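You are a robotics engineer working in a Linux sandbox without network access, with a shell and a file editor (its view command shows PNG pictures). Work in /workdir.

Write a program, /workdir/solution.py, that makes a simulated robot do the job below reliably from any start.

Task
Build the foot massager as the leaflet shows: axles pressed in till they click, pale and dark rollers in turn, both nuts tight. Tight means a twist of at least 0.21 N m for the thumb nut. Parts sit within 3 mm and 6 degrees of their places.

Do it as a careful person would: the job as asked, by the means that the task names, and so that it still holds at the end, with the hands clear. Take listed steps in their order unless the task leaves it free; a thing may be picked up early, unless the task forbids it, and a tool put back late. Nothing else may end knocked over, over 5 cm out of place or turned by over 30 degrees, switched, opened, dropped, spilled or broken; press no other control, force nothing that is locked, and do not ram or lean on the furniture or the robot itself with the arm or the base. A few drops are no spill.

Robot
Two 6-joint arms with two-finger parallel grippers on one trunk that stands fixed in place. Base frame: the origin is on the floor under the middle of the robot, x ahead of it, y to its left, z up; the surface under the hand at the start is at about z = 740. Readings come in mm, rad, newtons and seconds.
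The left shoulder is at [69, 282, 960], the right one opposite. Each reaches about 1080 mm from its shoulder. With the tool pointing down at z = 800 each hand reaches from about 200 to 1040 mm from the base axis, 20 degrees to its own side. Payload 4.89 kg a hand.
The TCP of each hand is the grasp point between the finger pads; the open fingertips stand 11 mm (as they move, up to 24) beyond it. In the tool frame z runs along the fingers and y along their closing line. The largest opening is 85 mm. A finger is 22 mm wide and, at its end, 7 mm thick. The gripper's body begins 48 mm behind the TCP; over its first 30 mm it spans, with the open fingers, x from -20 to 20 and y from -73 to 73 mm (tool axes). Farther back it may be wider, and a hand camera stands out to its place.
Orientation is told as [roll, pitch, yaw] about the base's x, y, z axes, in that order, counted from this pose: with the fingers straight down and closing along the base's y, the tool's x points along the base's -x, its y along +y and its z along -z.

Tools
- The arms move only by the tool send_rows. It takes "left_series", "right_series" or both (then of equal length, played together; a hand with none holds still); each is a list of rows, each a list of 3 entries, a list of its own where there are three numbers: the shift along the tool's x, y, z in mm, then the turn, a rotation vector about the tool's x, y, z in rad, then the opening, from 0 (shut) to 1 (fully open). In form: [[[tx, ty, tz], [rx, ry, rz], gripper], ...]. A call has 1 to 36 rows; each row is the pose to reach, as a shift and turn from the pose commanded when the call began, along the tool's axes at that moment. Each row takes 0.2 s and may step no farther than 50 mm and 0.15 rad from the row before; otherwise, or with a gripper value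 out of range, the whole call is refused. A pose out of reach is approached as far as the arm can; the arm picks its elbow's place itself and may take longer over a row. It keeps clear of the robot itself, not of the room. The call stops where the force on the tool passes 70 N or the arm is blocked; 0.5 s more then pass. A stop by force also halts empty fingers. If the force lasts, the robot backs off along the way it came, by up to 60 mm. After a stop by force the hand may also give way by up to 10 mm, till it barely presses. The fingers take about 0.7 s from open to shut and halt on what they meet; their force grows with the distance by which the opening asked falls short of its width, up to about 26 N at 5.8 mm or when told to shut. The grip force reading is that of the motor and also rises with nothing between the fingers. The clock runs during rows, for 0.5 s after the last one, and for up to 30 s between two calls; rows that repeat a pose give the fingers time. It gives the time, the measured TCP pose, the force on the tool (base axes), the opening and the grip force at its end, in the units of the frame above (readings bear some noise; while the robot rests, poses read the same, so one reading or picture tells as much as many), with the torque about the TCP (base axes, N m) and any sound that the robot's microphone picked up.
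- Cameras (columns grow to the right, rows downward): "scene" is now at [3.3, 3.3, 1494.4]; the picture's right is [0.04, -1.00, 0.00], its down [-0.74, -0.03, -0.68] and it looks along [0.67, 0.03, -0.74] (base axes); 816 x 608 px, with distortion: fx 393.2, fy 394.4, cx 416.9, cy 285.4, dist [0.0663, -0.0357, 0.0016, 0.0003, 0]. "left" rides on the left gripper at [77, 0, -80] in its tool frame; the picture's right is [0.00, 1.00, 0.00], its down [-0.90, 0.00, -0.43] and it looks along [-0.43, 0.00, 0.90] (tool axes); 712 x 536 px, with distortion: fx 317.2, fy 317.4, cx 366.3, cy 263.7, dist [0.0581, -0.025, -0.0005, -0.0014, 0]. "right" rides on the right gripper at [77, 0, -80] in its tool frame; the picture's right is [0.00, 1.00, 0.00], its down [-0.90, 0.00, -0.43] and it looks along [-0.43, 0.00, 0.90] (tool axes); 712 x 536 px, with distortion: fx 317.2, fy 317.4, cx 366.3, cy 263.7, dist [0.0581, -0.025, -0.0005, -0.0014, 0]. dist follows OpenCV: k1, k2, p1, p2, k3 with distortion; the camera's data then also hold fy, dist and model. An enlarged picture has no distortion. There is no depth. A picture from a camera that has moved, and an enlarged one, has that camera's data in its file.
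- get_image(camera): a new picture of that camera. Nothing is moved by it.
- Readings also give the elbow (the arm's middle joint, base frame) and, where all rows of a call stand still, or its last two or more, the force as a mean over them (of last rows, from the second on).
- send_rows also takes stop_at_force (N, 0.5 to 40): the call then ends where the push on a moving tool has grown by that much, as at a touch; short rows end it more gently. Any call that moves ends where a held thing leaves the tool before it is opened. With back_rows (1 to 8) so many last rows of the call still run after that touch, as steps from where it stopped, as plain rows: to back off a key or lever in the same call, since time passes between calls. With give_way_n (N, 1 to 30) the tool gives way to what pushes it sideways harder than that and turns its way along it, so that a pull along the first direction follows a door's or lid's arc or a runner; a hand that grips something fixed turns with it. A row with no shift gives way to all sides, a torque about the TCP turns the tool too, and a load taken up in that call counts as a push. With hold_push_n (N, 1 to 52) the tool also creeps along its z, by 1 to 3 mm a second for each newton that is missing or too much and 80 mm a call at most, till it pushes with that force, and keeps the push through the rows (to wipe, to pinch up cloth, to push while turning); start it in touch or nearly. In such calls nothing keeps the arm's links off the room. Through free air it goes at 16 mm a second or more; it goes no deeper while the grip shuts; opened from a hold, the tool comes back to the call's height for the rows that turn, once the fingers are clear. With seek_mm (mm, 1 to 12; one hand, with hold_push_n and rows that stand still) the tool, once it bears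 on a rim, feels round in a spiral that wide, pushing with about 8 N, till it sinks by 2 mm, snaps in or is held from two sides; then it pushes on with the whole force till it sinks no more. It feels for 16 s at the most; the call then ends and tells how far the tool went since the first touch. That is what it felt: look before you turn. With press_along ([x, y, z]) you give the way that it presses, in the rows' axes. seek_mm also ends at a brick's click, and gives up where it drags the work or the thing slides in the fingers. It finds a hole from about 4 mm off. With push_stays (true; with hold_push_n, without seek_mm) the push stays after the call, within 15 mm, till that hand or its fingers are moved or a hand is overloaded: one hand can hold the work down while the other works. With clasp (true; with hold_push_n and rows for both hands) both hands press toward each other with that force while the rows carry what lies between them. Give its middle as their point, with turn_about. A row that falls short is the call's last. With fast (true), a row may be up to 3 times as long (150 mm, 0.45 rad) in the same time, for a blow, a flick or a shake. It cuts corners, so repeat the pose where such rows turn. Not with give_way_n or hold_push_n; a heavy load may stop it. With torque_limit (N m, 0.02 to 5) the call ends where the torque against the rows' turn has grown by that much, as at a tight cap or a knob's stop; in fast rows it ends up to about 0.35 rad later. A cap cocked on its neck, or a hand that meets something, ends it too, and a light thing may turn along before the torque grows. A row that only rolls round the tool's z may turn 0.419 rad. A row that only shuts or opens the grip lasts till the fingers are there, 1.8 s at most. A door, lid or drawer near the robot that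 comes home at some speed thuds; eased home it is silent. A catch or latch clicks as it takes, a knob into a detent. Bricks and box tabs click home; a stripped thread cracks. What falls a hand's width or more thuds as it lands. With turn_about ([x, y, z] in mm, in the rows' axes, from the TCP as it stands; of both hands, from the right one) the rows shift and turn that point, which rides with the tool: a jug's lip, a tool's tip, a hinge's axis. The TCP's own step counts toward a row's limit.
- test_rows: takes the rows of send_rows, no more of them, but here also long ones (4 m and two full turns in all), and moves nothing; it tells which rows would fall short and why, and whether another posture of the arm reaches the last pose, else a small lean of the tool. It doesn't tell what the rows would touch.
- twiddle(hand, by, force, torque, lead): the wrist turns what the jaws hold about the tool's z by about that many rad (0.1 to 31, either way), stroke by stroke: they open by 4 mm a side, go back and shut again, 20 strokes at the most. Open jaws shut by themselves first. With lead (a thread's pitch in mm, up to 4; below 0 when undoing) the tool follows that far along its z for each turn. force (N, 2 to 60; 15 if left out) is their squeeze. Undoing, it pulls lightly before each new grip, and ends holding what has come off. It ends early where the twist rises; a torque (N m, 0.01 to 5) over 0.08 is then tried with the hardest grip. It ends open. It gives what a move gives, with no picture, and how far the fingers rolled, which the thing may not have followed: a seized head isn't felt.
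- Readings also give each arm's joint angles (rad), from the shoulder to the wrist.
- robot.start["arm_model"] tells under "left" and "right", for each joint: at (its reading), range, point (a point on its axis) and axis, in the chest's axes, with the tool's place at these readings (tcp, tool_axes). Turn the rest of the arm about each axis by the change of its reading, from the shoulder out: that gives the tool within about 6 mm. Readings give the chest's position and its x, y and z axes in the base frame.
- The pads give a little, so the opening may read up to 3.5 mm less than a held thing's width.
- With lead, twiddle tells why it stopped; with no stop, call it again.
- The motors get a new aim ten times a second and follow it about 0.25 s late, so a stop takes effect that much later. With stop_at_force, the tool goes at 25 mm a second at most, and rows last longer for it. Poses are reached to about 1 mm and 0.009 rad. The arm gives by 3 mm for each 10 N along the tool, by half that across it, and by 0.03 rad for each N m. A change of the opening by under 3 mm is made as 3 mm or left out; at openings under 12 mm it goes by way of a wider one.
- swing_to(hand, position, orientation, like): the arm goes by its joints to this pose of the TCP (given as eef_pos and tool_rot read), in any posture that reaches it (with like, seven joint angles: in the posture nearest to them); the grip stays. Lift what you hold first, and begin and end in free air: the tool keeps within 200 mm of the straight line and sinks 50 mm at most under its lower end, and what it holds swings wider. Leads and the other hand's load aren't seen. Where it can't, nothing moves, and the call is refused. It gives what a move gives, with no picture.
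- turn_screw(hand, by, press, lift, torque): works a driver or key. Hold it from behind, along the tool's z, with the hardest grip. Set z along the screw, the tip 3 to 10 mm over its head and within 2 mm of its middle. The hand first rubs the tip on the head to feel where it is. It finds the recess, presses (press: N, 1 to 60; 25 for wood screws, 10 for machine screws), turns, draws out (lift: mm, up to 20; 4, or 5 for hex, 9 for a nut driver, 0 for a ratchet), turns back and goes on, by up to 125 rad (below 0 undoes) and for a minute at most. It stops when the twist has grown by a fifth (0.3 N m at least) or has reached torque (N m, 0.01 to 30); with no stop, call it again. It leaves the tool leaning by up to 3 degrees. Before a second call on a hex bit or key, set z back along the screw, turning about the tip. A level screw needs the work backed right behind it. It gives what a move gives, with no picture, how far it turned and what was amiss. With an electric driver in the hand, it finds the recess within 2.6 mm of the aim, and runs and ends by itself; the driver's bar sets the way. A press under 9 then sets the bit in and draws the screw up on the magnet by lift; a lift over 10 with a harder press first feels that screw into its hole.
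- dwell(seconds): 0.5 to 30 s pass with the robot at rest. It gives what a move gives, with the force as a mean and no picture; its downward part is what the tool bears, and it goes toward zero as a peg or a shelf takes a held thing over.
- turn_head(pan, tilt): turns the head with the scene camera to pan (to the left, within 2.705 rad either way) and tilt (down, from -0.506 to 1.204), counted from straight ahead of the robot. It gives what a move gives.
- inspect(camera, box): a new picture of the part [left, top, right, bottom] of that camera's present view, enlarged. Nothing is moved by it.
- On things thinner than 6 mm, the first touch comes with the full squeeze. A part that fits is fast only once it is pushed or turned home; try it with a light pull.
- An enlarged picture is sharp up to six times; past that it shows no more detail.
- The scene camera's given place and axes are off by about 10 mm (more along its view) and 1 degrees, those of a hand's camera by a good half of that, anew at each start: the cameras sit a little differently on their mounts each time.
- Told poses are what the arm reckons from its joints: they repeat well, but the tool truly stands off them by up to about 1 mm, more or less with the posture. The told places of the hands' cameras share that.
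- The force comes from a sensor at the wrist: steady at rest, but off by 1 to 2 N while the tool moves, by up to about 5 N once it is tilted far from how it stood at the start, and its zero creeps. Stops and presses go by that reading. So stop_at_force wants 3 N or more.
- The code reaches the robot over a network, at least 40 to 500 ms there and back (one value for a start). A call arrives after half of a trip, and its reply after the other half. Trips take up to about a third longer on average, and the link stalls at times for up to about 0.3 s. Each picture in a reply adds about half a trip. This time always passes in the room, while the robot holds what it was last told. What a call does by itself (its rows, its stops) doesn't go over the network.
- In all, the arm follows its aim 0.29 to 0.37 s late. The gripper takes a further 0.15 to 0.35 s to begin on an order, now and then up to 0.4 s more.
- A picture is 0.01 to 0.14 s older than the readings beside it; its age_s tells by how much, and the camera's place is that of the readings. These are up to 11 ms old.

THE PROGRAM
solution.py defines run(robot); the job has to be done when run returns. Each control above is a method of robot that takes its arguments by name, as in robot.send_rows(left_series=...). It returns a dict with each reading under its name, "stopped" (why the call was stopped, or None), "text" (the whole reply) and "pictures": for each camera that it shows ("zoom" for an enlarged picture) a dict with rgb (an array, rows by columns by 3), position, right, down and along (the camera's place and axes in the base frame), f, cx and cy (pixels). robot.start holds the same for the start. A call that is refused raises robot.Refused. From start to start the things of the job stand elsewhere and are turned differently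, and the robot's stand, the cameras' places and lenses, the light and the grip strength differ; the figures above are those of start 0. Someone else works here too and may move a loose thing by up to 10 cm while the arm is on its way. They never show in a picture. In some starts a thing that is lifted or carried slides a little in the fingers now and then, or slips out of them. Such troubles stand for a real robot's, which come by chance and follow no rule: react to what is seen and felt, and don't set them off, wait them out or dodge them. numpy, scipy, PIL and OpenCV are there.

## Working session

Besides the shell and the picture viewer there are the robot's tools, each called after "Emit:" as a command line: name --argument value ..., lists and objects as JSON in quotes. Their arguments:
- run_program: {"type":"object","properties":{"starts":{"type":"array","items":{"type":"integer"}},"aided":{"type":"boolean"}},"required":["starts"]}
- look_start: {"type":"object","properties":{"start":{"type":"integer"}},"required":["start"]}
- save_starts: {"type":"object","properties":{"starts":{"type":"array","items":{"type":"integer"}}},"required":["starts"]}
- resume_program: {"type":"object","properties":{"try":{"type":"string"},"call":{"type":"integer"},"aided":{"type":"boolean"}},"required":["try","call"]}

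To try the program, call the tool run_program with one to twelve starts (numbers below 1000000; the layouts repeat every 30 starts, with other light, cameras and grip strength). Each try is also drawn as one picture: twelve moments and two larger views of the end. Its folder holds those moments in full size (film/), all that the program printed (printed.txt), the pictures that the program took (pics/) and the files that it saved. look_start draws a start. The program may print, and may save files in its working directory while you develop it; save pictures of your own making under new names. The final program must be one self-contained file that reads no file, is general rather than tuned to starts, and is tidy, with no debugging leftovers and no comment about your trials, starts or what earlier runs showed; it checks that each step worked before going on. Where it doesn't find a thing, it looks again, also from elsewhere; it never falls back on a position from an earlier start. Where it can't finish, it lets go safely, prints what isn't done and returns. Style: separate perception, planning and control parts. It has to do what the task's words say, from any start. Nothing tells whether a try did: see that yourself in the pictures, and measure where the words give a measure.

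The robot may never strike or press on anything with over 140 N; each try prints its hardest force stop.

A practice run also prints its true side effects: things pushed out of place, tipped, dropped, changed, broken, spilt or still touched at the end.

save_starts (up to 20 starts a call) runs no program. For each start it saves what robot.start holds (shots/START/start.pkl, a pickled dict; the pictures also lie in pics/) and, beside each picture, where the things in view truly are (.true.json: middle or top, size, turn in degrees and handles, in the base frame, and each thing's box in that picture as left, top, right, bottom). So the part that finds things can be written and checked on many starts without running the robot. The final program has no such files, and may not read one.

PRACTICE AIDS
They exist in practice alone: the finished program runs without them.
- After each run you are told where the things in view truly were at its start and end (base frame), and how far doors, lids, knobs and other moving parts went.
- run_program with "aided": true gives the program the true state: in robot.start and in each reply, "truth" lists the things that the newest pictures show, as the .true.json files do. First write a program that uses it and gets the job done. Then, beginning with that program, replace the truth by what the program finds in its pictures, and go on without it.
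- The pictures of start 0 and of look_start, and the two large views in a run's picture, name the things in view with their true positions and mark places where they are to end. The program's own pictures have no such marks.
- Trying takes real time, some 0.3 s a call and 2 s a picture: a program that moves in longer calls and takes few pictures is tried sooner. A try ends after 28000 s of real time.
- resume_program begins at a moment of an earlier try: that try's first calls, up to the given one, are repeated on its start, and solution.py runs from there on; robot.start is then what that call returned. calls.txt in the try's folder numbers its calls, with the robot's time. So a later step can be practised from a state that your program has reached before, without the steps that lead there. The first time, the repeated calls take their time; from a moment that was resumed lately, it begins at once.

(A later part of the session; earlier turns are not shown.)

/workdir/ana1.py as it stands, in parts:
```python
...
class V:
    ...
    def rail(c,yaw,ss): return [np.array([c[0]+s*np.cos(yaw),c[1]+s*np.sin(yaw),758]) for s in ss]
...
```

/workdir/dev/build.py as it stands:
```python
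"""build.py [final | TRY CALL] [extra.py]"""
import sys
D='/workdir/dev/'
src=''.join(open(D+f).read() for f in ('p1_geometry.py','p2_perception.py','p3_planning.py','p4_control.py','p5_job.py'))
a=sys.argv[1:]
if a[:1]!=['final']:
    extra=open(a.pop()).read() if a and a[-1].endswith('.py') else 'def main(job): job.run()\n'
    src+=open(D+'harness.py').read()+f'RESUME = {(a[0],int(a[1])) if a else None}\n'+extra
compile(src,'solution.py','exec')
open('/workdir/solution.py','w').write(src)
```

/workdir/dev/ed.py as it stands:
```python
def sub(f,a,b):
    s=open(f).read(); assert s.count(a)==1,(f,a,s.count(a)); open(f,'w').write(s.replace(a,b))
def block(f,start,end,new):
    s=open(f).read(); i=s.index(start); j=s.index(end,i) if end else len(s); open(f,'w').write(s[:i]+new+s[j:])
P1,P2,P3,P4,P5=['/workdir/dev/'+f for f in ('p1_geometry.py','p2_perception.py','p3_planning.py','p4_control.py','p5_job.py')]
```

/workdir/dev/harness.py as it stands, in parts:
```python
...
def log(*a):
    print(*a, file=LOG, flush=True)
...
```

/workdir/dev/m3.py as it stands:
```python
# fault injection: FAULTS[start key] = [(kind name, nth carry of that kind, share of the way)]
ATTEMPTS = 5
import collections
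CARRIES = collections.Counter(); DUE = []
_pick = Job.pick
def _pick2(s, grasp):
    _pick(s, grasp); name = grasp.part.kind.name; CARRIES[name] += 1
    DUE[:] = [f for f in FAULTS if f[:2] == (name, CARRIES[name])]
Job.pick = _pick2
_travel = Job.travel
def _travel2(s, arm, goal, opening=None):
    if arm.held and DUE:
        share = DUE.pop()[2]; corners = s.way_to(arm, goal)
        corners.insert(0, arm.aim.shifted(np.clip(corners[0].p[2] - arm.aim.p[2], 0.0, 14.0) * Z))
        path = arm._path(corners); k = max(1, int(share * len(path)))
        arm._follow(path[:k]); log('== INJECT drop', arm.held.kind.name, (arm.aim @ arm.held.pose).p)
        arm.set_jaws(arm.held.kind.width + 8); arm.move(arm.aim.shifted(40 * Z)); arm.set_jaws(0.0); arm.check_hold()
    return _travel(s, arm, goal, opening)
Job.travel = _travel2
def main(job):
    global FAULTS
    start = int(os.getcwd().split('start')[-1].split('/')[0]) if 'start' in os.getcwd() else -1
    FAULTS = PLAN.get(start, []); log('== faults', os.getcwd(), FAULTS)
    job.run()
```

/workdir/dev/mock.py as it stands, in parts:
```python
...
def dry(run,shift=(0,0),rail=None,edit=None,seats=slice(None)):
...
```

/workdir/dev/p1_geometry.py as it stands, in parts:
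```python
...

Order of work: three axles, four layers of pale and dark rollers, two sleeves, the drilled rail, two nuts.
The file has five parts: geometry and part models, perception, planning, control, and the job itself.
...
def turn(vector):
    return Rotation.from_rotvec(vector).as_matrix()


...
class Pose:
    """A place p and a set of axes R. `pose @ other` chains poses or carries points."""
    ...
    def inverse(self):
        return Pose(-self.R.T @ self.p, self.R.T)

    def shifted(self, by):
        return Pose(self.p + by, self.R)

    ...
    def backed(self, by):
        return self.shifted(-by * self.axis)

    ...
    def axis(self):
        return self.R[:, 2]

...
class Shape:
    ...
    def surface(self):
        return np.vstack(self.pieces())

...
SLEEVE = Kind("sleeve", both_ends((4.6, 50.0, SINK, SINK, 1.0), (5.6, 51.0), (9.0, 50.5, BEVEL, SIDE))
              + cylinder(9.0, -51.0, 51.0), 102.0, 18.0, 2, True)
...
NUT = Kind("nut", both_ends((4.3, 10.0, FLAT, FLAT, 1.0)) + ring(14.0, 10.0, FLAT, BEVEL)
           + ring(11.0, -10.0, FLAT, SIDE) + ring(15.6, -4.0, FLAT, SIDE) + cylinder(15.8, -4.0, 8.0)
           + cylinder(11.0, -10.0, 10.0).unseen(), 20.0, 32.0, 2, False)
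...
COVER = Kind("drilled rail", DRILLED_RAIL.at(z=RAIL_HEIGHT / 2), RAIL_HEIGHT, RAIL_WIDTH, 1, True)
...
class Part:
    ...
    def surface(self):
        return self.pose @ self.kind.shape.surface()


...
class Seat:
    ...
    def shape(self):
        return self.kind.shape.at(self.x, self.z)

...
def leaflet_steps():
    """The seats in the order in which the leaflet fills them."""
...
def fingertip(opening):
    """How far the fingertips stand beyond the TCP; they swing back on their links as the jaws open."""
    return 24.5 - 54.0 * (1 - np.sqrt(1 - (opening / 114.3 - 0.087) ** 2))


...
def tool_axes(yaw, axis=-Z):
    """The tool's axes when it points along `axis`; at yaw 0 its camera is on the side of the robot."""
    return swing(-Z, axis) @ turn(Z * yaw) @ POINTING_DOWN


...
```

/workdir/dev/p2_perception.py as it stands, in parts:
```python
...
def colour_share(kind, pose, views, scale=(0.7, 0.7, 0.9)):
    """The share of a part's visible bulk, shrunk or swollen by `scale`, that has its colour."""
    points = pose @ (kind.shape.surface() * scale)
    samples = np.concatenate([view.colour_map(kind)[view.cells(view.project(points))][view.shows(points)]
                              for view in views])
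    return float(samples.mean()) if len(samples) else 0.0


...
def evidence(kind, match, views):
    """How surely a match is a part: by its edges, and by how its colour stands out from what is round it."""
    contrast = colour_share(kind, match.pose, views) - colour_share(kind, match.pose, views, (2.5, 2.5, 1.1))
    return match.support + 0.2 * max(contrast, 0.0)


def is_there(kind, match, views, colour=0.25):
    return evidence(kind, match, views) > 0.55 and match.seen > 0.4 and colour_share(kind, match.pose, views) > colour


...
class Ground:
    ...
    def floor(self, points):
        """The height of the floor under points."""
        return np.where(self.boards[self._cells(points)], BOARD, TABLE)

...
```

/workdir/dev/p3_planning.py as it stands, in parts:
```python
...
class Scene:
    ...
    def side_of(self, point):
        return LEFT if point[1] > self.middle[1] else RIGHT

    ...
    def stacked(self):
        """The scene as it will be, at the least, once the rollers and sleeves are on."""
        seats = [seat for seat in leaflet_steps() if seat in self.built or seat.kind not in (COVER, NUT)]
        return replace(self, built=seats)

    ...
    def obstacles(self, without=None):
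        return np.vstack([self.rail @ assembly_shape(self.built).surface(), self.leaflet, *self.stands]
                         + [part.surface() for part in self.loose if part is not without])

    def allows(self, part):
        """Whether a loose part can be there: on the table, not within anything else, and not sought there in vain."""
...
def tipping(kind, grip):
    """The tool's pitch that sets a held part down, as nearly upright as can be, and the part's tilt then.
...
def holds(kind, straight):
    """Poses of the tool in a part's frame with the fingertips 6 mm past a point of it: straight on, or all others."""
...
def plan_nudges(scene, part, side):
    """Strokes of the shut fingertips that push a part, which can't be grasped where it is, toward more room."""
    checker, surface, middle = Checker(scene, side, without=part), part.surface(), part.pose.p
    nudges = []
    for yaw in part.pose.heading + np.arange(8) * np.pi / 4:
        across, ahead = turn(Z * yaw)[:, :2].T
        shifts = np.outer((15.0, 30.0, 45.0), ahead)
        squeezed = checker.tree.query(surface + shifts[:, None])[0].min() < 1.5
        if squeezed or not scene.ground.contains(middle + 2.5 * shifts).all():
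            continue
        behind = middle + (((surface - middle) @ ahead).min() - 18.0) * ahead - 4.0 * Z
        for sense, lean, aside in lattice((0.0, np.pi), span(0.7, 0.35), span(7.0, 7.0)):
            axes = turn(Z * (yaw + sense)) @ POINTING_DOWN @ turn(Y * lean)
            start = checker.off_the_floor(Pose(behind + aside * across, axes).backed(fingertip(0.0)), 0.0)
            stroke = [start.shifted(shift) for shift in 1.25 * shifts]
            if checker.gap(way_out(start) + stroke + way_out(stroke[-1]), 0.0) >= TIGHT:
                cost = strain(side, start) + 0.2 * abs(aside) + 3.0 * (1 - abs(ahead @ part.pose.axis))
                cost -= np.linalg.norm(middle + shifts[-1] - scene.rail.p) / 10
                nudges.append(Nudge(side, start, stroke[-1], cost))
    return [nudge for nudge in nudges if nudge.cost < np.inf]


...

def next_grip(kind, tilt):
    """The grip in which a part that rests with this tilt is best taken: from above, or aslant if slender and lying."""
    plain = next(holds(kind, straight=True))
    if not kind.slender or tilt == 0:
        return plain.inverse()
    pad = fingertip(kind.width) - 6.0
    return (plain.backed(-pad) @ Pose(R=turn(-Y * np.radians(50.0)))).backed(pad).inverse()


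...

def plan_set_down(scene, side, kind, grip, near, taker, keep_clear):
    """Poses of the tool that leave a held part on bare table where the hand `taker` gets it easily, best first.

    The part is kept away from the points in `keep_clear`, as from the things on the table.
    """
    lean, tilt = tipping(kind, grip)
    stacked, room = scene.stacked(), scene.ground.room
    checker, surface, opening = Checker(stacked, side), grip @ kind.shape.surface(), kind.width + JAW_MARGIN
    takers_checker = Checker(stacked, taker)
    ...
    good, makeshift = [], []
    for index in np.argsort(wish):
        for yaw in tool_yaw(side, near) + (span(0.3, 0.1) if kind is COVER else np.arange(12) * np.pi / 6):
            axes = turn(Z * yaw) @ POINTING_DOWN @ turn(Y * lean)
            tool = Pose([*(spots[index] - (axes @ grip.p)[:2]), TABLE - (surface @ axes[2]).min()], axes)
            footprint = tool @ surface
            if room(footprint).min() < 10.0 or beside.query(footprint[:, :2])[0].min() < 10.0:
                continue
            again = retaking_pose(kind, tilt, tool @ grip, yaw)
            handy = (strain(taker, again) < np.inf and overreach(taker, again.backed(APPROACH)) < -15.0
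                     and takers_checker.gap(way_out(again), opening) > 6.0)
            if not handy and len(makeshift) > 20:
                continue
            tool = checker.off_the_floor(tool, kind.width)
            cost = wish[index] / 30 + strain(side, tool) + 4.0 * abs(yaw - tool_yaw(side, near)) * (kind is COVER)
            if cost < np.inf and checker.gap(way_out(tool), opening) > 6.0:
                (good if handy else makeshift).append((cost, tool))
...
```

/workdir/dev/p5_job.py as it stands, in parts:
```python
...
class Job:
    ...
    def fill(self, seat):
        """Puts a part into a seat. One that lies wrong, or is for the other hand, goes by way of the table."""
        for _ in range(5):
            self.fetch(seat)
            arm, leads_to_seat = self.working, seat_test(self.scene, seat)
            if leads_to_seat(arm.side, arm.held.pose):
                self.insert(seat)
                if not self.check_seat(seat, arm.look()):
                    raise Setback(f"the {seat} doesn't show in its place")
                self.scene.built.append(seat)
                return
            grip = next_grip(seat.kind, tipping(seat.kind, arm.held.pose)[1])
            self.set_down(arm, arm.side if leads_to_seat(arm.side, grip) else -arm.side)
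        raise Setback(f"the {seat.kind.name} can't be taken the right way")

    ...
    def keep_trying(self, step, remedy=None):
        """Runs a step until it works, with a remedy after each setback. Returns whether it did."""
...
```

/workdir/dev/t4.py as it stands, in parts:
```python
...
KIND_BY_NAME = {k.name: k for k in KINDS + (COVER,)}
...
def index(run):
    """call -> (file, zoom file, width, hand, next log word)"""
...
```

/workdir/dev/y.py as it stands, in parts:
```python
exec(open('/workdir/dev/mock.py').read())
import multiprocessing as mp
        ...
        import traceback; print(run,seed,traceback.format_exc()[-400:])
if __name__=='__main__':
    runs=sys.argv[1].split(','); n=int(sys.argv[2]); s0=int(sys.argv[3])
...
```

View /workdir/v/a19.png

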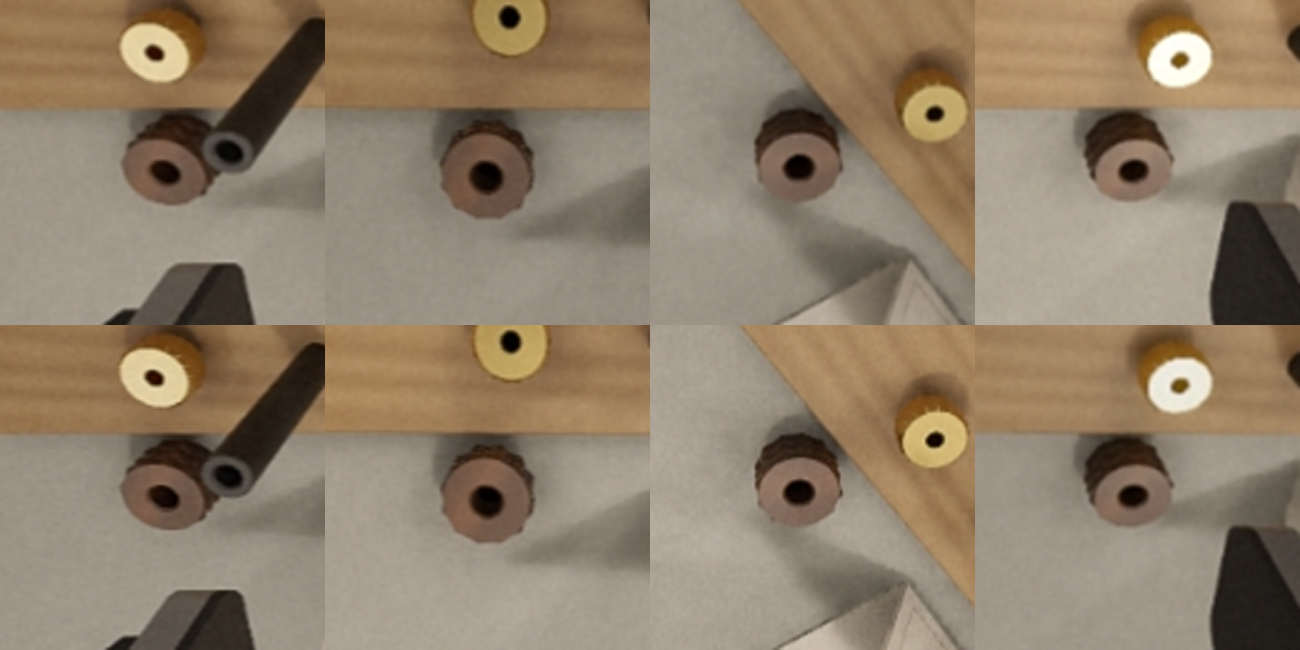

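```bash
cd /workdir; python3 - <<'E'
exec(open('/workdir/dev/ed.py').read())
block(P2,'def evidence(','def is_there(','''def evidence(kind, match, views):
    """How surely a match is a part. A slender one has few edges, so it also counts how its colour stands out."""
    if not kind.slender:
        return match.support
    contrast = colour_share(kind, match.pose, views) - colour_share(kind, match.pose, views, (2.5, 2.5, 1.1))
    return match.support + 0.2 * max(contrast, 0.0)


''')
E
cat > dev/x.py <<'E'
exec(open('/workdir/dev/mock.py').read())
import multiprocessing as mp
def lying(kind,seed):
    rng=np.random.default_rng(seed)
    def edit(sc):
        p=[p for p in sc.loose if p.kind is kind][0]; side=sc.side_of(p.pose.p)
        others=replace(sc,loose=[q for q in sc.loose if q is not p and q.kind in (SLEEVE,NUT,COVER)]).stacked(); tree=cKDTree(others.obstacles())
        while True:
            c=sc.rail.p+(rng.uniform(-120,90),side*rng.uniform(120,360),0); h=rng.uniform(-np.pi,np.pi)
            tilt=rng.choice([90,90,180]) if kind is NUT else 90
            pose=Pose((*c[:2],0),turn(Z*h)@turn(Y*np.radians(tilt))); S=pose@kind.shape.surface()
            pose=pose.shifted(Z*(sc.ground.floor(S)-S[:,2]).max())
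            if tree.query(pose@kind.shape.surface())[0].min()>4 and sc.allows(Part(kind,pose)): break
        p.pose=pose; globals()['TAG']=f'{kind.name} {pose.p.round()} h{np.degrees(h):.0f} t{tilt}'
    return edit
def one(a):
    run,name,seed=a
    try:
        if name is None: globals()['TAG']=''; dry(run,seats=slice(seed,None))
        else:
            kind=KIND_BY_NAME[name]; k={'sleeve':16,'nut':19,'dark roller':14}[name]
            dry(run,edit=lying(kind,seed),seats=slice(k,k+1))
    except Exception as e:
        import traceback; print(a,traceback.format_exc()[-400:])
if __name__=='__main__':
    R=['020_start19','019_start14','020_start18','017_start2','018_start36','017_start1']
    jobs=[('017_start2',None,9),('017_start1',None,15)]+[(r,n,10*i+j) for i,r in enumerate(R) for j,n in enumerate(('sleeve','sleeve','nut','nut','dark roller'))]
    with mp.Pool(2) as P: P.map(one,jobs,1)
E
time timeout 570 python3 dev/x.py 2>&1 | cut -c1-200
```

```text
 017_start1 (0, 0) [671. 132. 757.] 87 25s |R|L|R|R|Rv[531, 37]L
sleeve [ 767. -181.  757.] h-165 t90 020_start19 (0, 0) [753.   4. 758.] 103 8s |L-35
sleeve [ 741. -344.  757.] h-128 t90 020_start19 (0, 0) [753.   4. 758.] 103 7s |R-55
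 017_start2 (0, 0) [772. -60. 757.] 120 51s |R|R|L|R|L|R|R|R|R|R|R-70v[881, -386]R
nut [ 688. -188.  764.] h113 t90 020_start19 (0, 0) [753.   4. 758.] 103 7s |R55v[639, -114]R
dark roller [ 831. -239.  760.] h171 t90 020_start19 (0, 0) [753.   4. 758.] 103 7s |R-70v[889, -414]R
nut [ 651. -173.  758.] h108 t180 020_start19 (0, 0) [753.   4. 758.] 103 13s |R145v[639, -114]R55v[639, -104]R
sleeve [ 759. -144.  756.] h118 t90 019_start14 (0, 0) [679.  26. 756.] 89 8s |R-35
nut [ 611. -321.  764.] h-112 t90 019_start14 (0, 0) [679.  26. 756.] 89 6s |R55v[608, -472]R
sleeve [ 586. -214.  757.] h37 t90 019_start14 (0, 0) [679.  26. 756.] 89 16s |L-55
dark roller [ 719. -266.  768.] h-12 t90 019_start14 (0, 0) [679.  26. 756.] 89 8s |R-55v[838, -362]R
nut [ 740. -299.  758.] h112 t180 019_start14 (0, 0) [679.  26. 756.] 89 11s |R145v[828, -302]R-55v[828, -292]R
sleeve [ 787. -193.  757.] h76 t90 020_start18 (0, 0) [743.  73. 758.] 115 7s |R-55
sleeve [ 682. -158.  757.] h-136 t90 020_start18 (0, 0) [743.  73. 758.] 115 12s |R-55
nut [700. -95. 764.] h-148 t90 020_start18 (0, 0) [743.  73. 758.] 115 6s |R55v[630, -12]R
nut [ 761. -252.  764.] h-107 t90 020_start18 (0, 0) [743.  73. 758.] 115 7s |R55v[870, -262]R
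dark roller [ 693. -145.  768.] h27 t90 020_start18 (0, 0) [743.  73. 758.] 115 8s |R55v[680, -422]R
sleeve [ 702. -283.  757.] h-147 t90 017_start2 (0, 0) [772. -60. 757.] 120 9s |R-55
nut [ 686. -317.  764.] h-44 t90 017_start2 (0, 0) [772. -60. 757.] 120 4s |R-45v[671, -156]R
sleeve [ 663. -222.  756.] h172 t90 017_start2 (0, 0) [772. -60. 757.] 120 12s |R-55
nut [ 766. -228.  763.] h6 t90 017_start2 (0, 0) [772. -60. 757.] 120 7s | push[44, -36]lean20 R-125v[881, -336]R-90v[881, -336]R-90v[881, -336]R-90v[881, -336]R-90v[881, -336]FAIL left nut: the nut c
dark roller [ 653. -389.  768.] h-93 t90 017_start2 (0, 0) [772. -60. 757.] 120 8s |R55v[651, -566]R
sleeve [ 645. -267.  757.] h152 t90 018_start36 (0, 0) [753.  19. 757.] 136 10s |R-55
sleeve [ 704. -204.  757.] h34 t90 018_start36 (0, 0) [753.  19. 757.] 136 12s |R-55
nut [ 795. -207.  764.] h129 t90 018_start36 (0, 0) [753.  19. 757.] 136 8s | push[35, -44]lean0 R55v[878, -293]R
nut [ 770. -112.  756.] h-173 t90 018_start36 (0, 0) [753.  19. 757.] 136 6s |R55v[688, -113]R
dark roller [659. 201. 768.] h-34 t90 018_start36 (0, 0) [753.  19. 757.] 136 9s |L55v[868, 367]L
sleeve [ 716. -188.  757.] h17 t90 017_start1 (0, 0) [671. 132. 757.] 87 12s |L-55
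sleeve [749. -62. 756.] h-88 t90 017_start1 (0, 0) [671. 132. 757.] 87 8s |R-55
nut [ 667. -220.  764.] h-37 t90 017_start1 (0, 0) [671. 132. 757.] 87 6s |R-45v[531, 37]L
nut [ 553. -161.  764.] h-61 t90 017_start1 (0, 0) [671. 132. 757.] 87 5s |R-45v[531, 37]L
dark roller [ 598. -113.  768.] h-151 t90 017_start1 (0, 0) [671. 132. 757.] 87 6s |R55v[591, -373]R
real	3m31.708s
user	6m42.009s
sys	0m7.992s
```

```bash
cd /workdir; python3 - <<'E'
exec(open('/workdir/dev/ed.py').read())
block(P3,'def next_grip(','def plan_set_down(','''def usual_grip(kind, aslant):
    """The grip in which a part is best taken: straight on, or aslant if it lies on its side."""
    pad, pitch = fingertip(kind.width) - 6.0, np.radians(-50.0 if aslant else 0.0)
    return (next(holds(kind, straight=True)).backed(-pad) @ Pose(R=turn(Y * pitch))).backed(pad).inverse()


def retaking_pose(kind, pose, lying, yaw):
    """The tool's pose for taking a part again that was set down in this pose."""
    if not lying:
        return Pose(pose.p + 18.0 * Z, tool_axes(yaw))
    axes = turn(Z * np.arctan2(pose.axis[1], pose.axis[0])) @ turn(Y * np.pi / 2)
    return Pose(pose.p + 4.0 * Z, axes) @ usual_grip(kind, aslant=True).inverse()


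''')
sub(P3,'again = retaking_pose(kind, tilt, tool @ grip, yaw)','again = retaking_pose(kind, tool @ grip, np.isclose(tilt, np.pi / 2), yaw)')
sub(P5,'''            grip = next_grip(seat.kind, tipping(seat.kind, arm.held.pose)[1])
''','''            grip = usual_grip(seat.kind, aslant=seat.kind.slender and tipping(seat.kind, arm.held.pose)[1] > 0)
''')
s=open('/workdir/dev/x.py').read()
s=s.replace("jobs=[('017_start2',None,9),('017_start1',None,15)]+","jobs=[('017_start2','nut',33)]+").replace("10*i+j","100+10*i+j").replace("('sleeve','sleeve','nut','nut','dark roller')","('sleeve','nut','nut','dark roller')")
open('/workdir/dev/x.py','w').write(s)
E
awk 'length>120' dev/p[1-5]*.py; time timeout 280 python3 dev/x.py 2>&1 | cut -c1-200;  time timeout 280 python3 dev/y.py 020_start19,019_start14,020_start18,017_start2,018_start36,017_start1,020_start16,020_start17 4 10 2>&1 | cut -c1-220
```

```text
sleeve [ 642. -350.  757.] h35 t90 020_start19 (0, 0) [753.   4. 758.] 103 9s |R-55
nut [ 766. -228.  763.] h6 t90 017_start2 (0, 0) [772. -60. 757.] 120 13s | push[44, -36]lean20 R-125v[881, -356]R-45v[881, -366]R
nut [ 831. -202.  756.] h103 t90 020_start19 (0, 0) [753.   4. 758.] 103 8s |R-90v[879, -324]R-45v[879, -334]R
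nut [ 667. -257.  764.] h117 t90 020_start19 (0, 0) [753.   4. 758.] 103 6s |R55v[639, -114]R
dark roller [ 699. -170.  766.] h-114 t90 020_start19 (0, 0) [753.   4. 758.] 103 9s |R-35v[669, -114]R
sleeve [ 573. -263.  757.] h-145 t90 019_start14 (0, 0) [679.  26. 756.] 89 14s |R-55
nut [ 591. -135.  764.] h2 t90 019_start14 (0, 0) [679.  26. 756.] 89 7s |R-90v[538, -72]R-45v[538, -62]R
nut [ 583. -297.  758.] h108 t180 019_start14 (0, 0) [679.  26. 756.] 89 10s |R145v[468, -332]R55v[468, -332]R
dark roller [ 687. -204.  768.] h180 t90 019_start14 (0, 0) [679.  26. 756.] 89 8s |R55v[838, -362]R
nut [ 748. -238.  764.] h-20 t90 020_start18 (0, 0) [743.  73. 758.] 115 6s |R-55v[870, -262]R
sleeve [696. -94. 757.] h22 t90 020_start18 (0, 0) [743.  73. 758.] 115 11s |L-55
nut [797. -89. 764.] h-44 t90 020_start18 (0, 0) [743.  73. 758.] 115 9s | push[40, -39]lean20 FAIL left nut: the nut can't be taken where it lay
dark roller [662. -90. 768.] h112 t90 020_start18 (0, 0) [743.  73. 758.] 115 10s |R55v[660, -422]R
nut [ 670. -416.  764.] h141 t90 017_start2 (0, 0) [772. -60. 757.] 120 6s |R55v[661, -566]R
sleeve [ 748. -198.  757.] h-70 t90 017_start2 (0, 0) [772. -60. 757.] 120 9s |R-55
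nut [ 682. -373.  764.] h88 t90 017_start2 (0, 0) [772. -60. 757.] 120 8s |R55v[881, -366]R
dark roller [ 857. -303.  760.] h-50 t90 017_start2 (0, 0) [772. -60. 757.] 120 8s |R-70v[881, -316]R
nut [ 787. -341.  764.] h-179 t90 018_start36 (0, 0) [753.  19. 757.] 136 7s |R55v[878, -343]R
sleeve [ 680. -246.  757.] h21 t90 018_start36 (0, 0) [753.  19. 757.] 136 13s |R-55
nut [ 637. -127.  756.] h53 t90 018_start36 (0, 0) [753.  19. 757.] 136 7s |R-70v[648, -103]R
dark roller [714. 167. 768.] h-18 t90 018_start36 (0, 0) [753.  19. 757.] 136 9s |L-55v[798, 127]L
sleeve [ 552. -211.  757.] h102 t90 017_start1 (0, 0) [671. 132. 757.] 87 15s |R-55
nut [654. -74. 764.] h75 t90 017_start1 (0, 0) [671. 132. 757.] 87 9s |R-90v[531, 37]R-45v[531, 47]L
nut [597. -51. 764.] h-162 t90 017_start1 (0, 0) [671. 132. 757.] 87 5s |R55v[531, 37]L
dark roller [ 747. -119.  768.] h-140 t90 017_start1 (0, 0) [671. 132. 757.] 87 32s |Rv[801, -343]Rv[631, -373]R55v[791, -123]R
10 [677. 284. 756.] h-126 020_start19 (0, 0) [753.   4. 758.] 103 9s |Lv[879, 326]L-55
110 [605.  81. 748.] h119 019_start14 (0, 0) [679.  26. 756.] 89 10s |L90v[838, 398]L-55
210 [767. 233. 756.] h42 020_start18 (0, 0) [743.  73. 758.] 115 7s |L-90v[880, 378]L-55
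310 [853. 175. 748.] h66 017_start2 (0, 0) [772. -60. 757.] 120 10s |L-125v[881, 304]L-55
410 [817. 307. 756.] h-17 018_start36 (0, 0) [753.  19. 757.] 136 5s |L-90v[858, 357]L-55
510 [736. 287. 756.] h-24 017_start1 (0, 0) [671. 132. 757.] 87 7s |L-90v[821, 457]L-55
610 [746. 258. 756.] h-162 020_start16 (0, 0) [716.  22. 757.] 76 6s |L90v[868, 357]L-55
11 [711. 192. 756.] h59 020_start19 (0, 0) [753.   4. 758.] 103 6s |L-70v[879, 326]L-55
710 [722. 110. 748.] h159 020_start17 (0, 0) [640.  64. 757.] 88 10s |L90v[743, 107]L-55
211 [691. 401. 756.] h155 020_start18 (0, 0) [743.  73. 758.] 115 5s |L-55
111 [594. 213. 756.] h57 019_start14 (0, 0) [679.  26. 756.] 89 8s |L-90v[838, 398]L-55
311 [703. 133. 756.] h-158 017_start2 (0, 0) [772. -60. 757.] 120 5s |L-55
411 [822. 348. 748.] h90 018_start36 (0, 0) [753.  19. 757.] 136 5s |L-55
611 [803. 318. 755.] h-98 020_start16 (0, 0) [716.  22. 757.] 76 5s |L-55
511 [673. 336. 756.] h-146 017_start1 (0, 0) [671. 132. 757.] 87 12s |Lv[591, 637]Lv[471, 387]L-35
711 [585. 375. 756.] h103 020_start17 (0, 0) [640.  64. 757.] 88 8s |Lv[573, 597]L-55
12 [687. 165. 756.] h-17 020_start19 (0, 0) [753.   4. 758.] 103 8s |L-90v[669, 506]L-55
112 [736. 298. 756.] h-174 019_start14 (0, 0) [679.  26. 756.] 89 7s |L90v[838, 398]L-55
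212 [757. 182. 748.] h89 020_start18 (0, 0) [743.  73. 758.] 115 4s |L-55
312 [780. 255. 756.] h179 017_start2 (0, 0) [772. -60. 757.] 120 6s |L90v[881, 304]L-55
412 [639. 280. 756.] h-86 018_start36 (0, 0) [753.  19. 757.] 136 7s |L-90v[608, 497]L-55
612 [767. 163. 756.] h-38 020_start16 (0, 0) [716.  22. 757.] 76 8s |L-70v[868, 357]L-55
512 [751. 183. 748.] h-96 017_start1 (0, 0) [671. 132. 757.] 87 14s |L-90v[581, 217]L-55
712 [685. 212. 752.] h-49 020_start17 (0, 0) [640.  64. 757.] 88 4s |L-55
13 [813. 279. 756.] h-86 020_start19 (0, 0) [753.   4. 758.] 103 8s |L-90v[879, 326]L-55
113 [765. 286. 756.] h-106 019_start14 (0, 0) [679.  26. 756.] 89 9s |L70v[838, 398]L-55
213 [771. 230. 756.] h-37 020_start18 (0, 0) [743.  73. 758.] 115 9s |L-90v[880, 378]L-55
313 [815.  48. 748.] h24 017_start2 (0, 0) [772. -60. 757.] 120 8s |L-90v[881, 304]L-55
413 [843. 289. 756.] h-129 018_start36 (0, 0) [753.  19. 757.] 136 5s |L-55
513 [699. 417. 756.] h-111 017_start1 (0, 0) [671. 132. 757.] 87 9s |L90v[811, 597]L-45
613 [763. 282. 756.] h-11 020_start16 (0, 0) [716.  22. 757.] 76 7s |L-90v[868, 357]L-55
713 [605. 314. 756.] h-78 020_start17 (0, 0) [640.  64. 757.] 88 14s |Lv[823, 377]Lv[573, 597]L-90v[463, 307]L-55
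real	2m52.939s
user	5m6.230s
sys	0m6.460s

real	2m53.588s
user	5m19.561s
sys	0m7.681s
```

```bash
cd /workdir; python3 - <<'E'
exec(open('/workdir/dev/ed.py').read())
sub(P3,'''                cost -= np.linalg.norm(middle + shifts[-1] - scene.rail.p) / 10
''','''                cost -= checker.tree.query(middle + 2.0 * shifts[-1] + 60.0 * Z)[0] / 5     # room for the hand
''')
s=open('/workdir/dev/x.py').read()
i=s.index('    jobs='); j=s.index('    with mp')
s=s[:i]+"    jobs=[('017_start2','nut',33),('018_start36','nut',42),('020_start18','nut',122)]+[(r,'nut',1000+k+10*i) for i,r in enumerate(R) for k in range(3)]\n"+s[j:]
s=s.replace("side*rng.uniform(120,360)","side*(rng.uniform(120,360) if seed<1000 else rng.uniform(30,190))")
open('/workdir/dev/x.py','w').write(s)
E
awk 'length>120' dev/p[1-5]*.py; time timeout 400 python3 dev/x.py 2>&1 | cut -c1-200
```

```text
nut [ 795. -207.  764.] h129 t90 018_start36 (0, 0) [753.  19. 757.] 136 11s | push[35, -44]lean0 R55v[878, -293]R
nut [ 766. -228.  763.] h6 t90 017_start2 (0, 0) [772. -60. 757.] 120 12s | push[-56, -6]lean20 R-90v[671, -156]R-45v[671, -156]R
nut [685. -56. 750.] h174 t180 020_start19 (0, 0) [753.   4. 758.] 103 14s |R145v[629, -64]R55v[619, -54]R
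nut [797. -89. 764.] h-44 t90 020_start18 (0, 0) [743.  73. 758.] 115 15s | push[-40, 39]lean20  push[-56, -1]lean20  push[-56, -1]lean40 R-70v[630, -12]R
nut [713. -83. 756.] h89 t90 020_start19 (0, 0) [753.   4. 758.] 103 14s | push[-1, -56]lean20 R-125v[639, -104]R55v[629, -94]R
nut [649. -58. 750.] h47 t180 020_start19 (0, 0) [753.   4. 758.] 103 14s |R145v[629, -64]R55v[629, -74]R
nut [ 765. -162.  756.] h6 t90 019_start14 (0, 0) [679.  26. 756.] 89 8s |R-90v[828, -262]R-45v[838, -272]R
nut [ 737. -123.  758.] h-33 t180 019_start14 (0, 0) [679.  26. 756.] 89 12s |R145v[818, -282]R-55v[828, -272]R
nut [ 623. -129.  764.] h-94 t90 019_start14 (0, 0) [679.  26. 756.] 89 6s |R55v[538, -72]R
nut [702.  30. 756.] h177 t90 020_start18 (0, 0) [743.  73. 758.] 115 7s |R55v[620, 8]R
nut [737. -70. 758.] h-36 t90 020_start18 (0, 0) [743.  73. 758.] 115 14s | push[-56, -9]lean40 R-90v[630, -12]R55v[620, -2]R
nut [ 623. -104.  764.] h32 t90 020_start18 (0, 0) [743.  73. 758.] 115 6s |R-70v[630, -12]R
nut [702. -94. 756.] h113 t90 017_start2 (0, 0) [772. -60. 757.] 120 11s | push[-21, -52]lean40 R70v[661, -136]R
nut [ 798. -242.  758.] h58 t180 017_start2 (0, 0) [772. -60. 757.] 120 10s |R145v[881, -346]R70v[881, -336]R
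nut [ 704. -209.  756.] h82 t90 017_start2 (0, 0) [772. -60. 757.] 120 7s |R-70v[671, -156]R
nut [ 807. -136.  756.] h76 t90 018_start36 (0, 0) [753.  19. 757.] 136 9s |R-125v[688, -113]R-45v[688, -113]R
nut [772. -91. 756.] h132 t90 018_start36 (0, 0) [753.  19. 757.] 136 15s | push[-56, 3]lean40  push[-56, 3]lean20 R55v[668, -93]R
nut [708. -71. 756.] h27 t90 018_start36 (0, 0) [753.  19. 757.] 136 10s |R-125v[678, -103]R-45v[678, -103]R
nut [613. -23. 758.] h146 t90 017_start1 (0, 0) [671. 132. 757.] 87 6s |R55v[531, 37]L
nut [735. -37. 758.] h-143 t180 017_start1 (0, 0) [671. 132. 757.] 87 11s |R145v[531, 37]R55v[531, 37]L
nut [610.  25. 750.] h-30 t180 017_start1 (0, 0) [671. 132. 757.] 87 12s |R145v[531, 37]R55v[531, 37]L
real	2m22.555s
user	4m28.721s
sys	0m4.873s
```

```bash
cd /workdir; cat > dev/w3.py <<'E'
PLAN = {18: [('axle', 2, 0.4)], 15: [('axle', 3, 0.3)], 16: [('axle', 1, 0.55)]}
def main(job):
    global FAULTS
    start = int(os.getcwd().split('start')[-1].split('/')[0]) if 'start' in os.getcwd() else -1
    FAULTS = PLAN.get(start, []); log('== faults', os.getcwd(), FAULTS)
    S = leaflet_steps()
    job.keep_trying(job.get_bearings)
    job.keep_trying(job.make_room, partial(job.recover, S[17]))
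    for k in (0, 1, 2):
        if not job.keep_trying(partial(job.complete, S[k]), partial(job.recover, S[k])): print('GAVE UP', S[k]); break
    print('secured', len(job.secured))
    job.keep_trying(job.withdraw)
E
cat dev/m3.py dev/w3.py | sed 's/^ATTEMPTS = 5/ATTEMPTS = 4/' > dev/tmp.py; python3 dev/build.py dev/tmp.py
```

```text
(no output)
```

Emit:
run_program --starts '[19,18,15,16]'

```text
start 19: the program ran to its end; ended at 404 s after 130 calls; force stops 0; side effects: none; picture: runs/022_start19/film.png
truly, at the start (base frame, mm): rod rail middle [753.0, 4.0, 816.0], turned -77.0 degrees; pale roller middle [615.0, 383.0, 760.0], turned -94.0 degrees; dark roller middle [680.0, -235.0, 760.0], turned -90.0 degrees; pale roller middle [574.0, -217.0, 760.0], turned 94.0 degrees; dark roller middle [723.0, 372.0, 760.0], turned -82.0 degrees; pale roller middle [610.0, 303.0, 760.0], turned -94.0 degrees; dark roller middle [693.0, -299.0, 760.0], turned -39.0 degrees; pale roller middle [602.0, -315.0, 760.0], turned -90.0 degrees; dark roller middle [688.0, 298.0, 760.0], turned -94.0 degrees; pale roller middle [595.0, 215.0, 760.0], turned 71.0 degrees; dark roller middle [680.0, -368.0, 760.0], turned -88.0 degrees; pale roller middle [602.0, -395.0, 760.0], turned -90.0 degrees; dark roller middle [692.0, 236.0, 760.0], turned 55.0 degrees; spacer sleeve middle [760.0, -220.0, 799.0], turned -90.0 degrees; spacer sleeve middle [760.0, -280.0, 799.0], turned -90.0 degrees; drilled rail middle [580.0, -7.0, 749.0], turned -100.0 degrees
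truly, at the end (base frame, mm): rod rail middle [754.0, 3.0, 816.0], turned -77.0 degrees; pale roller middle [617.0, 379.0, 760.0], turned -95.0 degrees; dark roller middle [680.0, -235.0, 760.0], turned -90.0 degrees; pale roller middle [574.0, -217.0, 760.0], turned 94.0 degrees; dark roller middle [724.0, 367.0, 760.0], turned -82.0 degrees; pale roller middle [610.0, 300.0, 760.0], turned -95.0 degrees; dark roller middle [693.0, -299.0, 760.0], turned -39.0 degrees; pale roller middle [602.0, -315.0, 760.0], turned -90.0 degrees; dark roller middle [688.0, 294.0, 760.0], turned -95.0 degrees; pale roller middle [593.0, 212.0, 760.0], turned 70.0 degrees; dark roller middle [680.0, -368.0, 760.0], turned -88.0 degrees; pale roller middle [602.0, -395.0, 760.0], turned -90.0 degrees; dark roller middle [691.0, 231.0, 760.0], turned 54.0 degrees; spacer sleeve middle [760.0, -220.0, 799.0], turned -90.0 degrees; spacer sleeve middle [760.0, -280.0, 799.0], turned -90.0 degrees; drilled rail middle [580.0, -7.0, 749.0], turned -100.0 degrees
Setback: the axle can't be taken where it lay.
Setback: the axle can't be taken where it lay.
Setback: the axle can't be taken where it lay.
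Setback: the axle can't be taken where it lay.
GAVE UP left axle
secured 2

start 18: the program ran to its end; ended at 371 s after 166 calls; force stops 0; side effects: none; picture: runs/022_start18/film.png
truly, at the start (base frame, mm): rod rail middle [743.0, 73.0, 816.0], turned -65.0 degrees; pale roller middle [617.0, 445.0, 760.0], turned -87.0 degrees; dark roller middle [680.0, -135.0, 760.0], turned -90.0 degrees; pale roller middle [602.0, -135.0, 760.0], turned -90.0 degrees; dark roller middle [721.0, 439.0, 760.0], turned -178.0 degrees; pale roller middle [622.0, 366.0, 760.0], turned -87.0 degrees; dark roller middle [673.0, -268.0, 760.0], turned -116.0 degrees; pale roller middle [602.0, -215.0, 760.0], turned -90.0 degrees; dark roller middle [702.0, 357.0, 760.0], turned 85.0 degrees; pale roller middle [627.0, 286.0, 760.0], turned -87.0 degrees; dark roller middle [759.0, -243.0, 760.0], turned 112.0 degrees; pale roller middle [602.0, -295.0, 760.0], turned -90.0 degrees; dark roller middle [705.0, 290.0, 760.0], turned -87.0 degrees; spacer sleeve middle [760.0, -120.0, 799.0], turned -90.0 degrees; spacer sleeve middle [760.0, -180.0, 799.0], turned -90.0 degrees; drilled rail middle [617.0, 65.0, 749.0], turned -92.0 degrees
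truly, at the end (base frame, mm): rod rail middle [744.0, 73.0, 816.0], turned -65.0 degrees; pale roller middle [617.0, 446.0, 760.0], turned -87.0 degrees; dark roller middle [680.0, -135.0, 760.0], turned -90.0 degrees; pale roller middle [602.0, -135.0, 760.0], turned -90.0 degrees; dark roller middle [721.0, 439.0, 760.0], turned -178.0 degrees; pale roller middle [622.0, 366.0, 760.0], turned -87.0 degrees; dark roller middle [673.0, -268.0, 760.0], turned -116.0 degrees; pale roller middle [602.0, -215.0, 760.0], turned -90.0 degrees; dark roller middle [702.0, 357.0, 760.0], turned 85.0 degrees; pale roller middle [627.0, 286.0, 760.0], turned -87.0 degrees; dark roller middle [759.0, -243.0, 760.0], turned 112.0 degrees; pale roller middle [602.0, -295.0, 760.0], turned -90.0 degrees; dark roller middle [705.0, 290.0, 760.0], turned -87.0 degrees; spacer sleeve middle [760.0, -120.0, 799.0], turned -90.0 degrees; spacer sleeve middle [760.0, -180.0, 799.0], turned -90.0 degrees; drilled rail middle [617.0, 65.0, 749.0], turned -92.0 degrees
Setback: the axle is not in the hand.
Setback: the axle is not in the hand.
secured 3

start 15: the program ran to its end; ended at 663 s after 224 calls; force stops 0; side effects: none; picture: runs/022_start15/film.png
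truly, at the start (base frame, mm): rod rail middle [704.0, -7.0, 816.0], turned -96.0 degrees; pale roller middle [584.0, 357.0, 760.0], turned 79.0 degrees; dark roller middle [680.0, -235.0, 760.0], turned -90.0 degrees; pale roller middle [578.0, -216.0, 760.0], turned -36.0 degrees; dark roller middle [707.0, 358.0, 760.0], turned 74.0 degrees; pale roller middle [603.0, 288.0, 760.0], turned -91.0 degrees; dark roller middle [751.0, -328.0, 760.0], turned -167.0 degrees; pale roller middle [602.0, -315.0, 760.0], turned -90.0 degrees; dark roller middle [705.0, 280.0, 760.0], turned -174.0 degrees; pale roller middle [572.0, 183.0, 760.0], turned 45.0 degrees; dark roller middle [680.0, -395.0, 760.0], turned -90.0 degrees; pale roller middle [602.0, -417.0, 760.0], turned -61.0 degrees; dark roller middle [706.0, 206.0, 760.0], turned 18.0 degrees; spacer sleeve middle [760.0, -220.0, 799.0], turned -90.0 degrees; spacer sleeve middle [760.0, -280.0, 799.0], turned -90.0 degrees; drilled rail middle [581.0, 2.0, 749.0], turned -110.0 degrees
truly, at the end (base frame, mm): rod rail middle [700.0, -4.0, 816.0], turned -100.0 degrees; pale roller middle [584.0, 357.0, 760.0], turned 79.0 degrees; dark roller middle [680.0, -235.0, 760.0], turned -90.0 degrees; pale roller middle [578.0, -216.0, 760.0], turned -36.0 degrees; dark roller middle [707.0, 358.0, 760.0], turned 74.0 degrees; pale roller middle [603.0, 288.0, 760.0], turned -91.0 degrees; dark roller middle [751.0, -328.0, 760.0], turned -167.0 degrees; pale roller middle [602.0, -315.0, 760.0], turned -90.0 degrees; dark roller middle [705.0, 280.0, 760.0], turned -174.0 degrees; pale roller middle [572.0, 183.0, 760.0], turned 45.0 degrees; dark roller middle [680.0, -395.0, 760.0], turned -90.0 degrees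; pale roller middle [602.0, -417.0, 760.0], turned -61.0 degrees; dark roller middle [706.0, 206.0, 760.0], turned 18.0 degrees; spacer sleeve middle [760.0, -220.0, 799.0], turned -90.0 degrees; spacer sleeve middle [760.0, -280.0, 799.0], turned -90.0 degrees; drilled rail middle [581.0, 2.0, 749.0], turned -110.0 degrees
Setback: the axle is not in the hand.
Setback: the left axle doesn't show in its place.
Setback: the axle is no longer where it was.
secured 3

start 16: the program ran to its end; ended at 283 s after 123 calls; force stops 0; side effects: none; picture: runs/022_start16/film.png
truly, at the start (base frame, mm): rod rail middle [717.0, 22.0, 816.0], turned -104.0 degrees; pale roller middle [574.0, 398.0, 760.0], turned -124.0 degrees; dark roller middle [680.0, -185.0, 760.0], turned -90.0 degrees; pale roller middle [601.0, -157.0, 760.0], turned 93.0 degrees; dark roller middle [657.0, 415.0, 760.0], turned -89.0 degrees; pale roller middle [591.0, 306.0, 760.0], turned -89.0 degrees; dark roller middle [680.0, -265.0, 760.0], turned -90.0 degrees; pale roller middle [602.0, -265.0, 760.0], turned -90.0 degrees; dark roller middle [669.0, 307.0, 760.0], turned -89.0 degrees; pale roller middle [611.0, 245.0, 760.0], turned 107.0 degrees; dark roller middle [680.0, -345.0, 760.0], turned -90.0 degrees; pale roller middle [602.0, -345.0, 760.0], turned -90.0 degrees; dark roller middle [670.0, 227.0, 760.0], turned -89.0 degrees; spacer sleeve middle [760.0, -170.0, 799.0], turned -90.0 degrees; spacer sleeve middle [760.0, -230.0, 799.0], turned -90.0 degrees; drilled rail middle [599.0, 28.0, 749.0], turned -86.0 degrees
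truly, at the end (base frame, mm): rod rail middle [718.0, 22.0, 816.0], turned -104.0 degrees; pale roller middle [574.0, 398.0, 760.0], turned -124.0 degrees; dark roller middle [680.0, -185.0, 760.0], turned -90.0 degrees; pale roller middle [601.0, -157.0, 760.0], turned 93.0 degrees; dark roller middle [657.0, 415.0, 760.0], turned -89.0 degrees; pale roller middle [591.0, 306.0, 760.0], turned -89.0 degrees; dark roller middle [680.0, -265.0, 760.0], turned -90.0 degrees; pale roller middle [602.0, -265.0, 760.0], turned -90.0 degrees; dark roller middle [669.0, 307.0, 760.0], turned -89.0 degrees; pale roller middle [611.0, 245.0, 760.0], turned 107.0 degrees; dark roller middle [680.0, -345.0, 760.0], turned -90.0 degrees; pale roller middle [602.0, -345.0, 760.0], turned -90.0 degrees; dark roller middle [670.0, 227.0, 760.0], turned -89.0 degrees; spacer sleeve middle [760.0, -170.0, 799.0], turned -90.0 degrees; spacer sleeve middle [760.0, -230.0, 799.0], turned -90.0 degrees; drilled rail middle [599.0, 28.0, 749.0], turned -86.0 degrees
Setback: the axle is not in the hand.
secured 3
```

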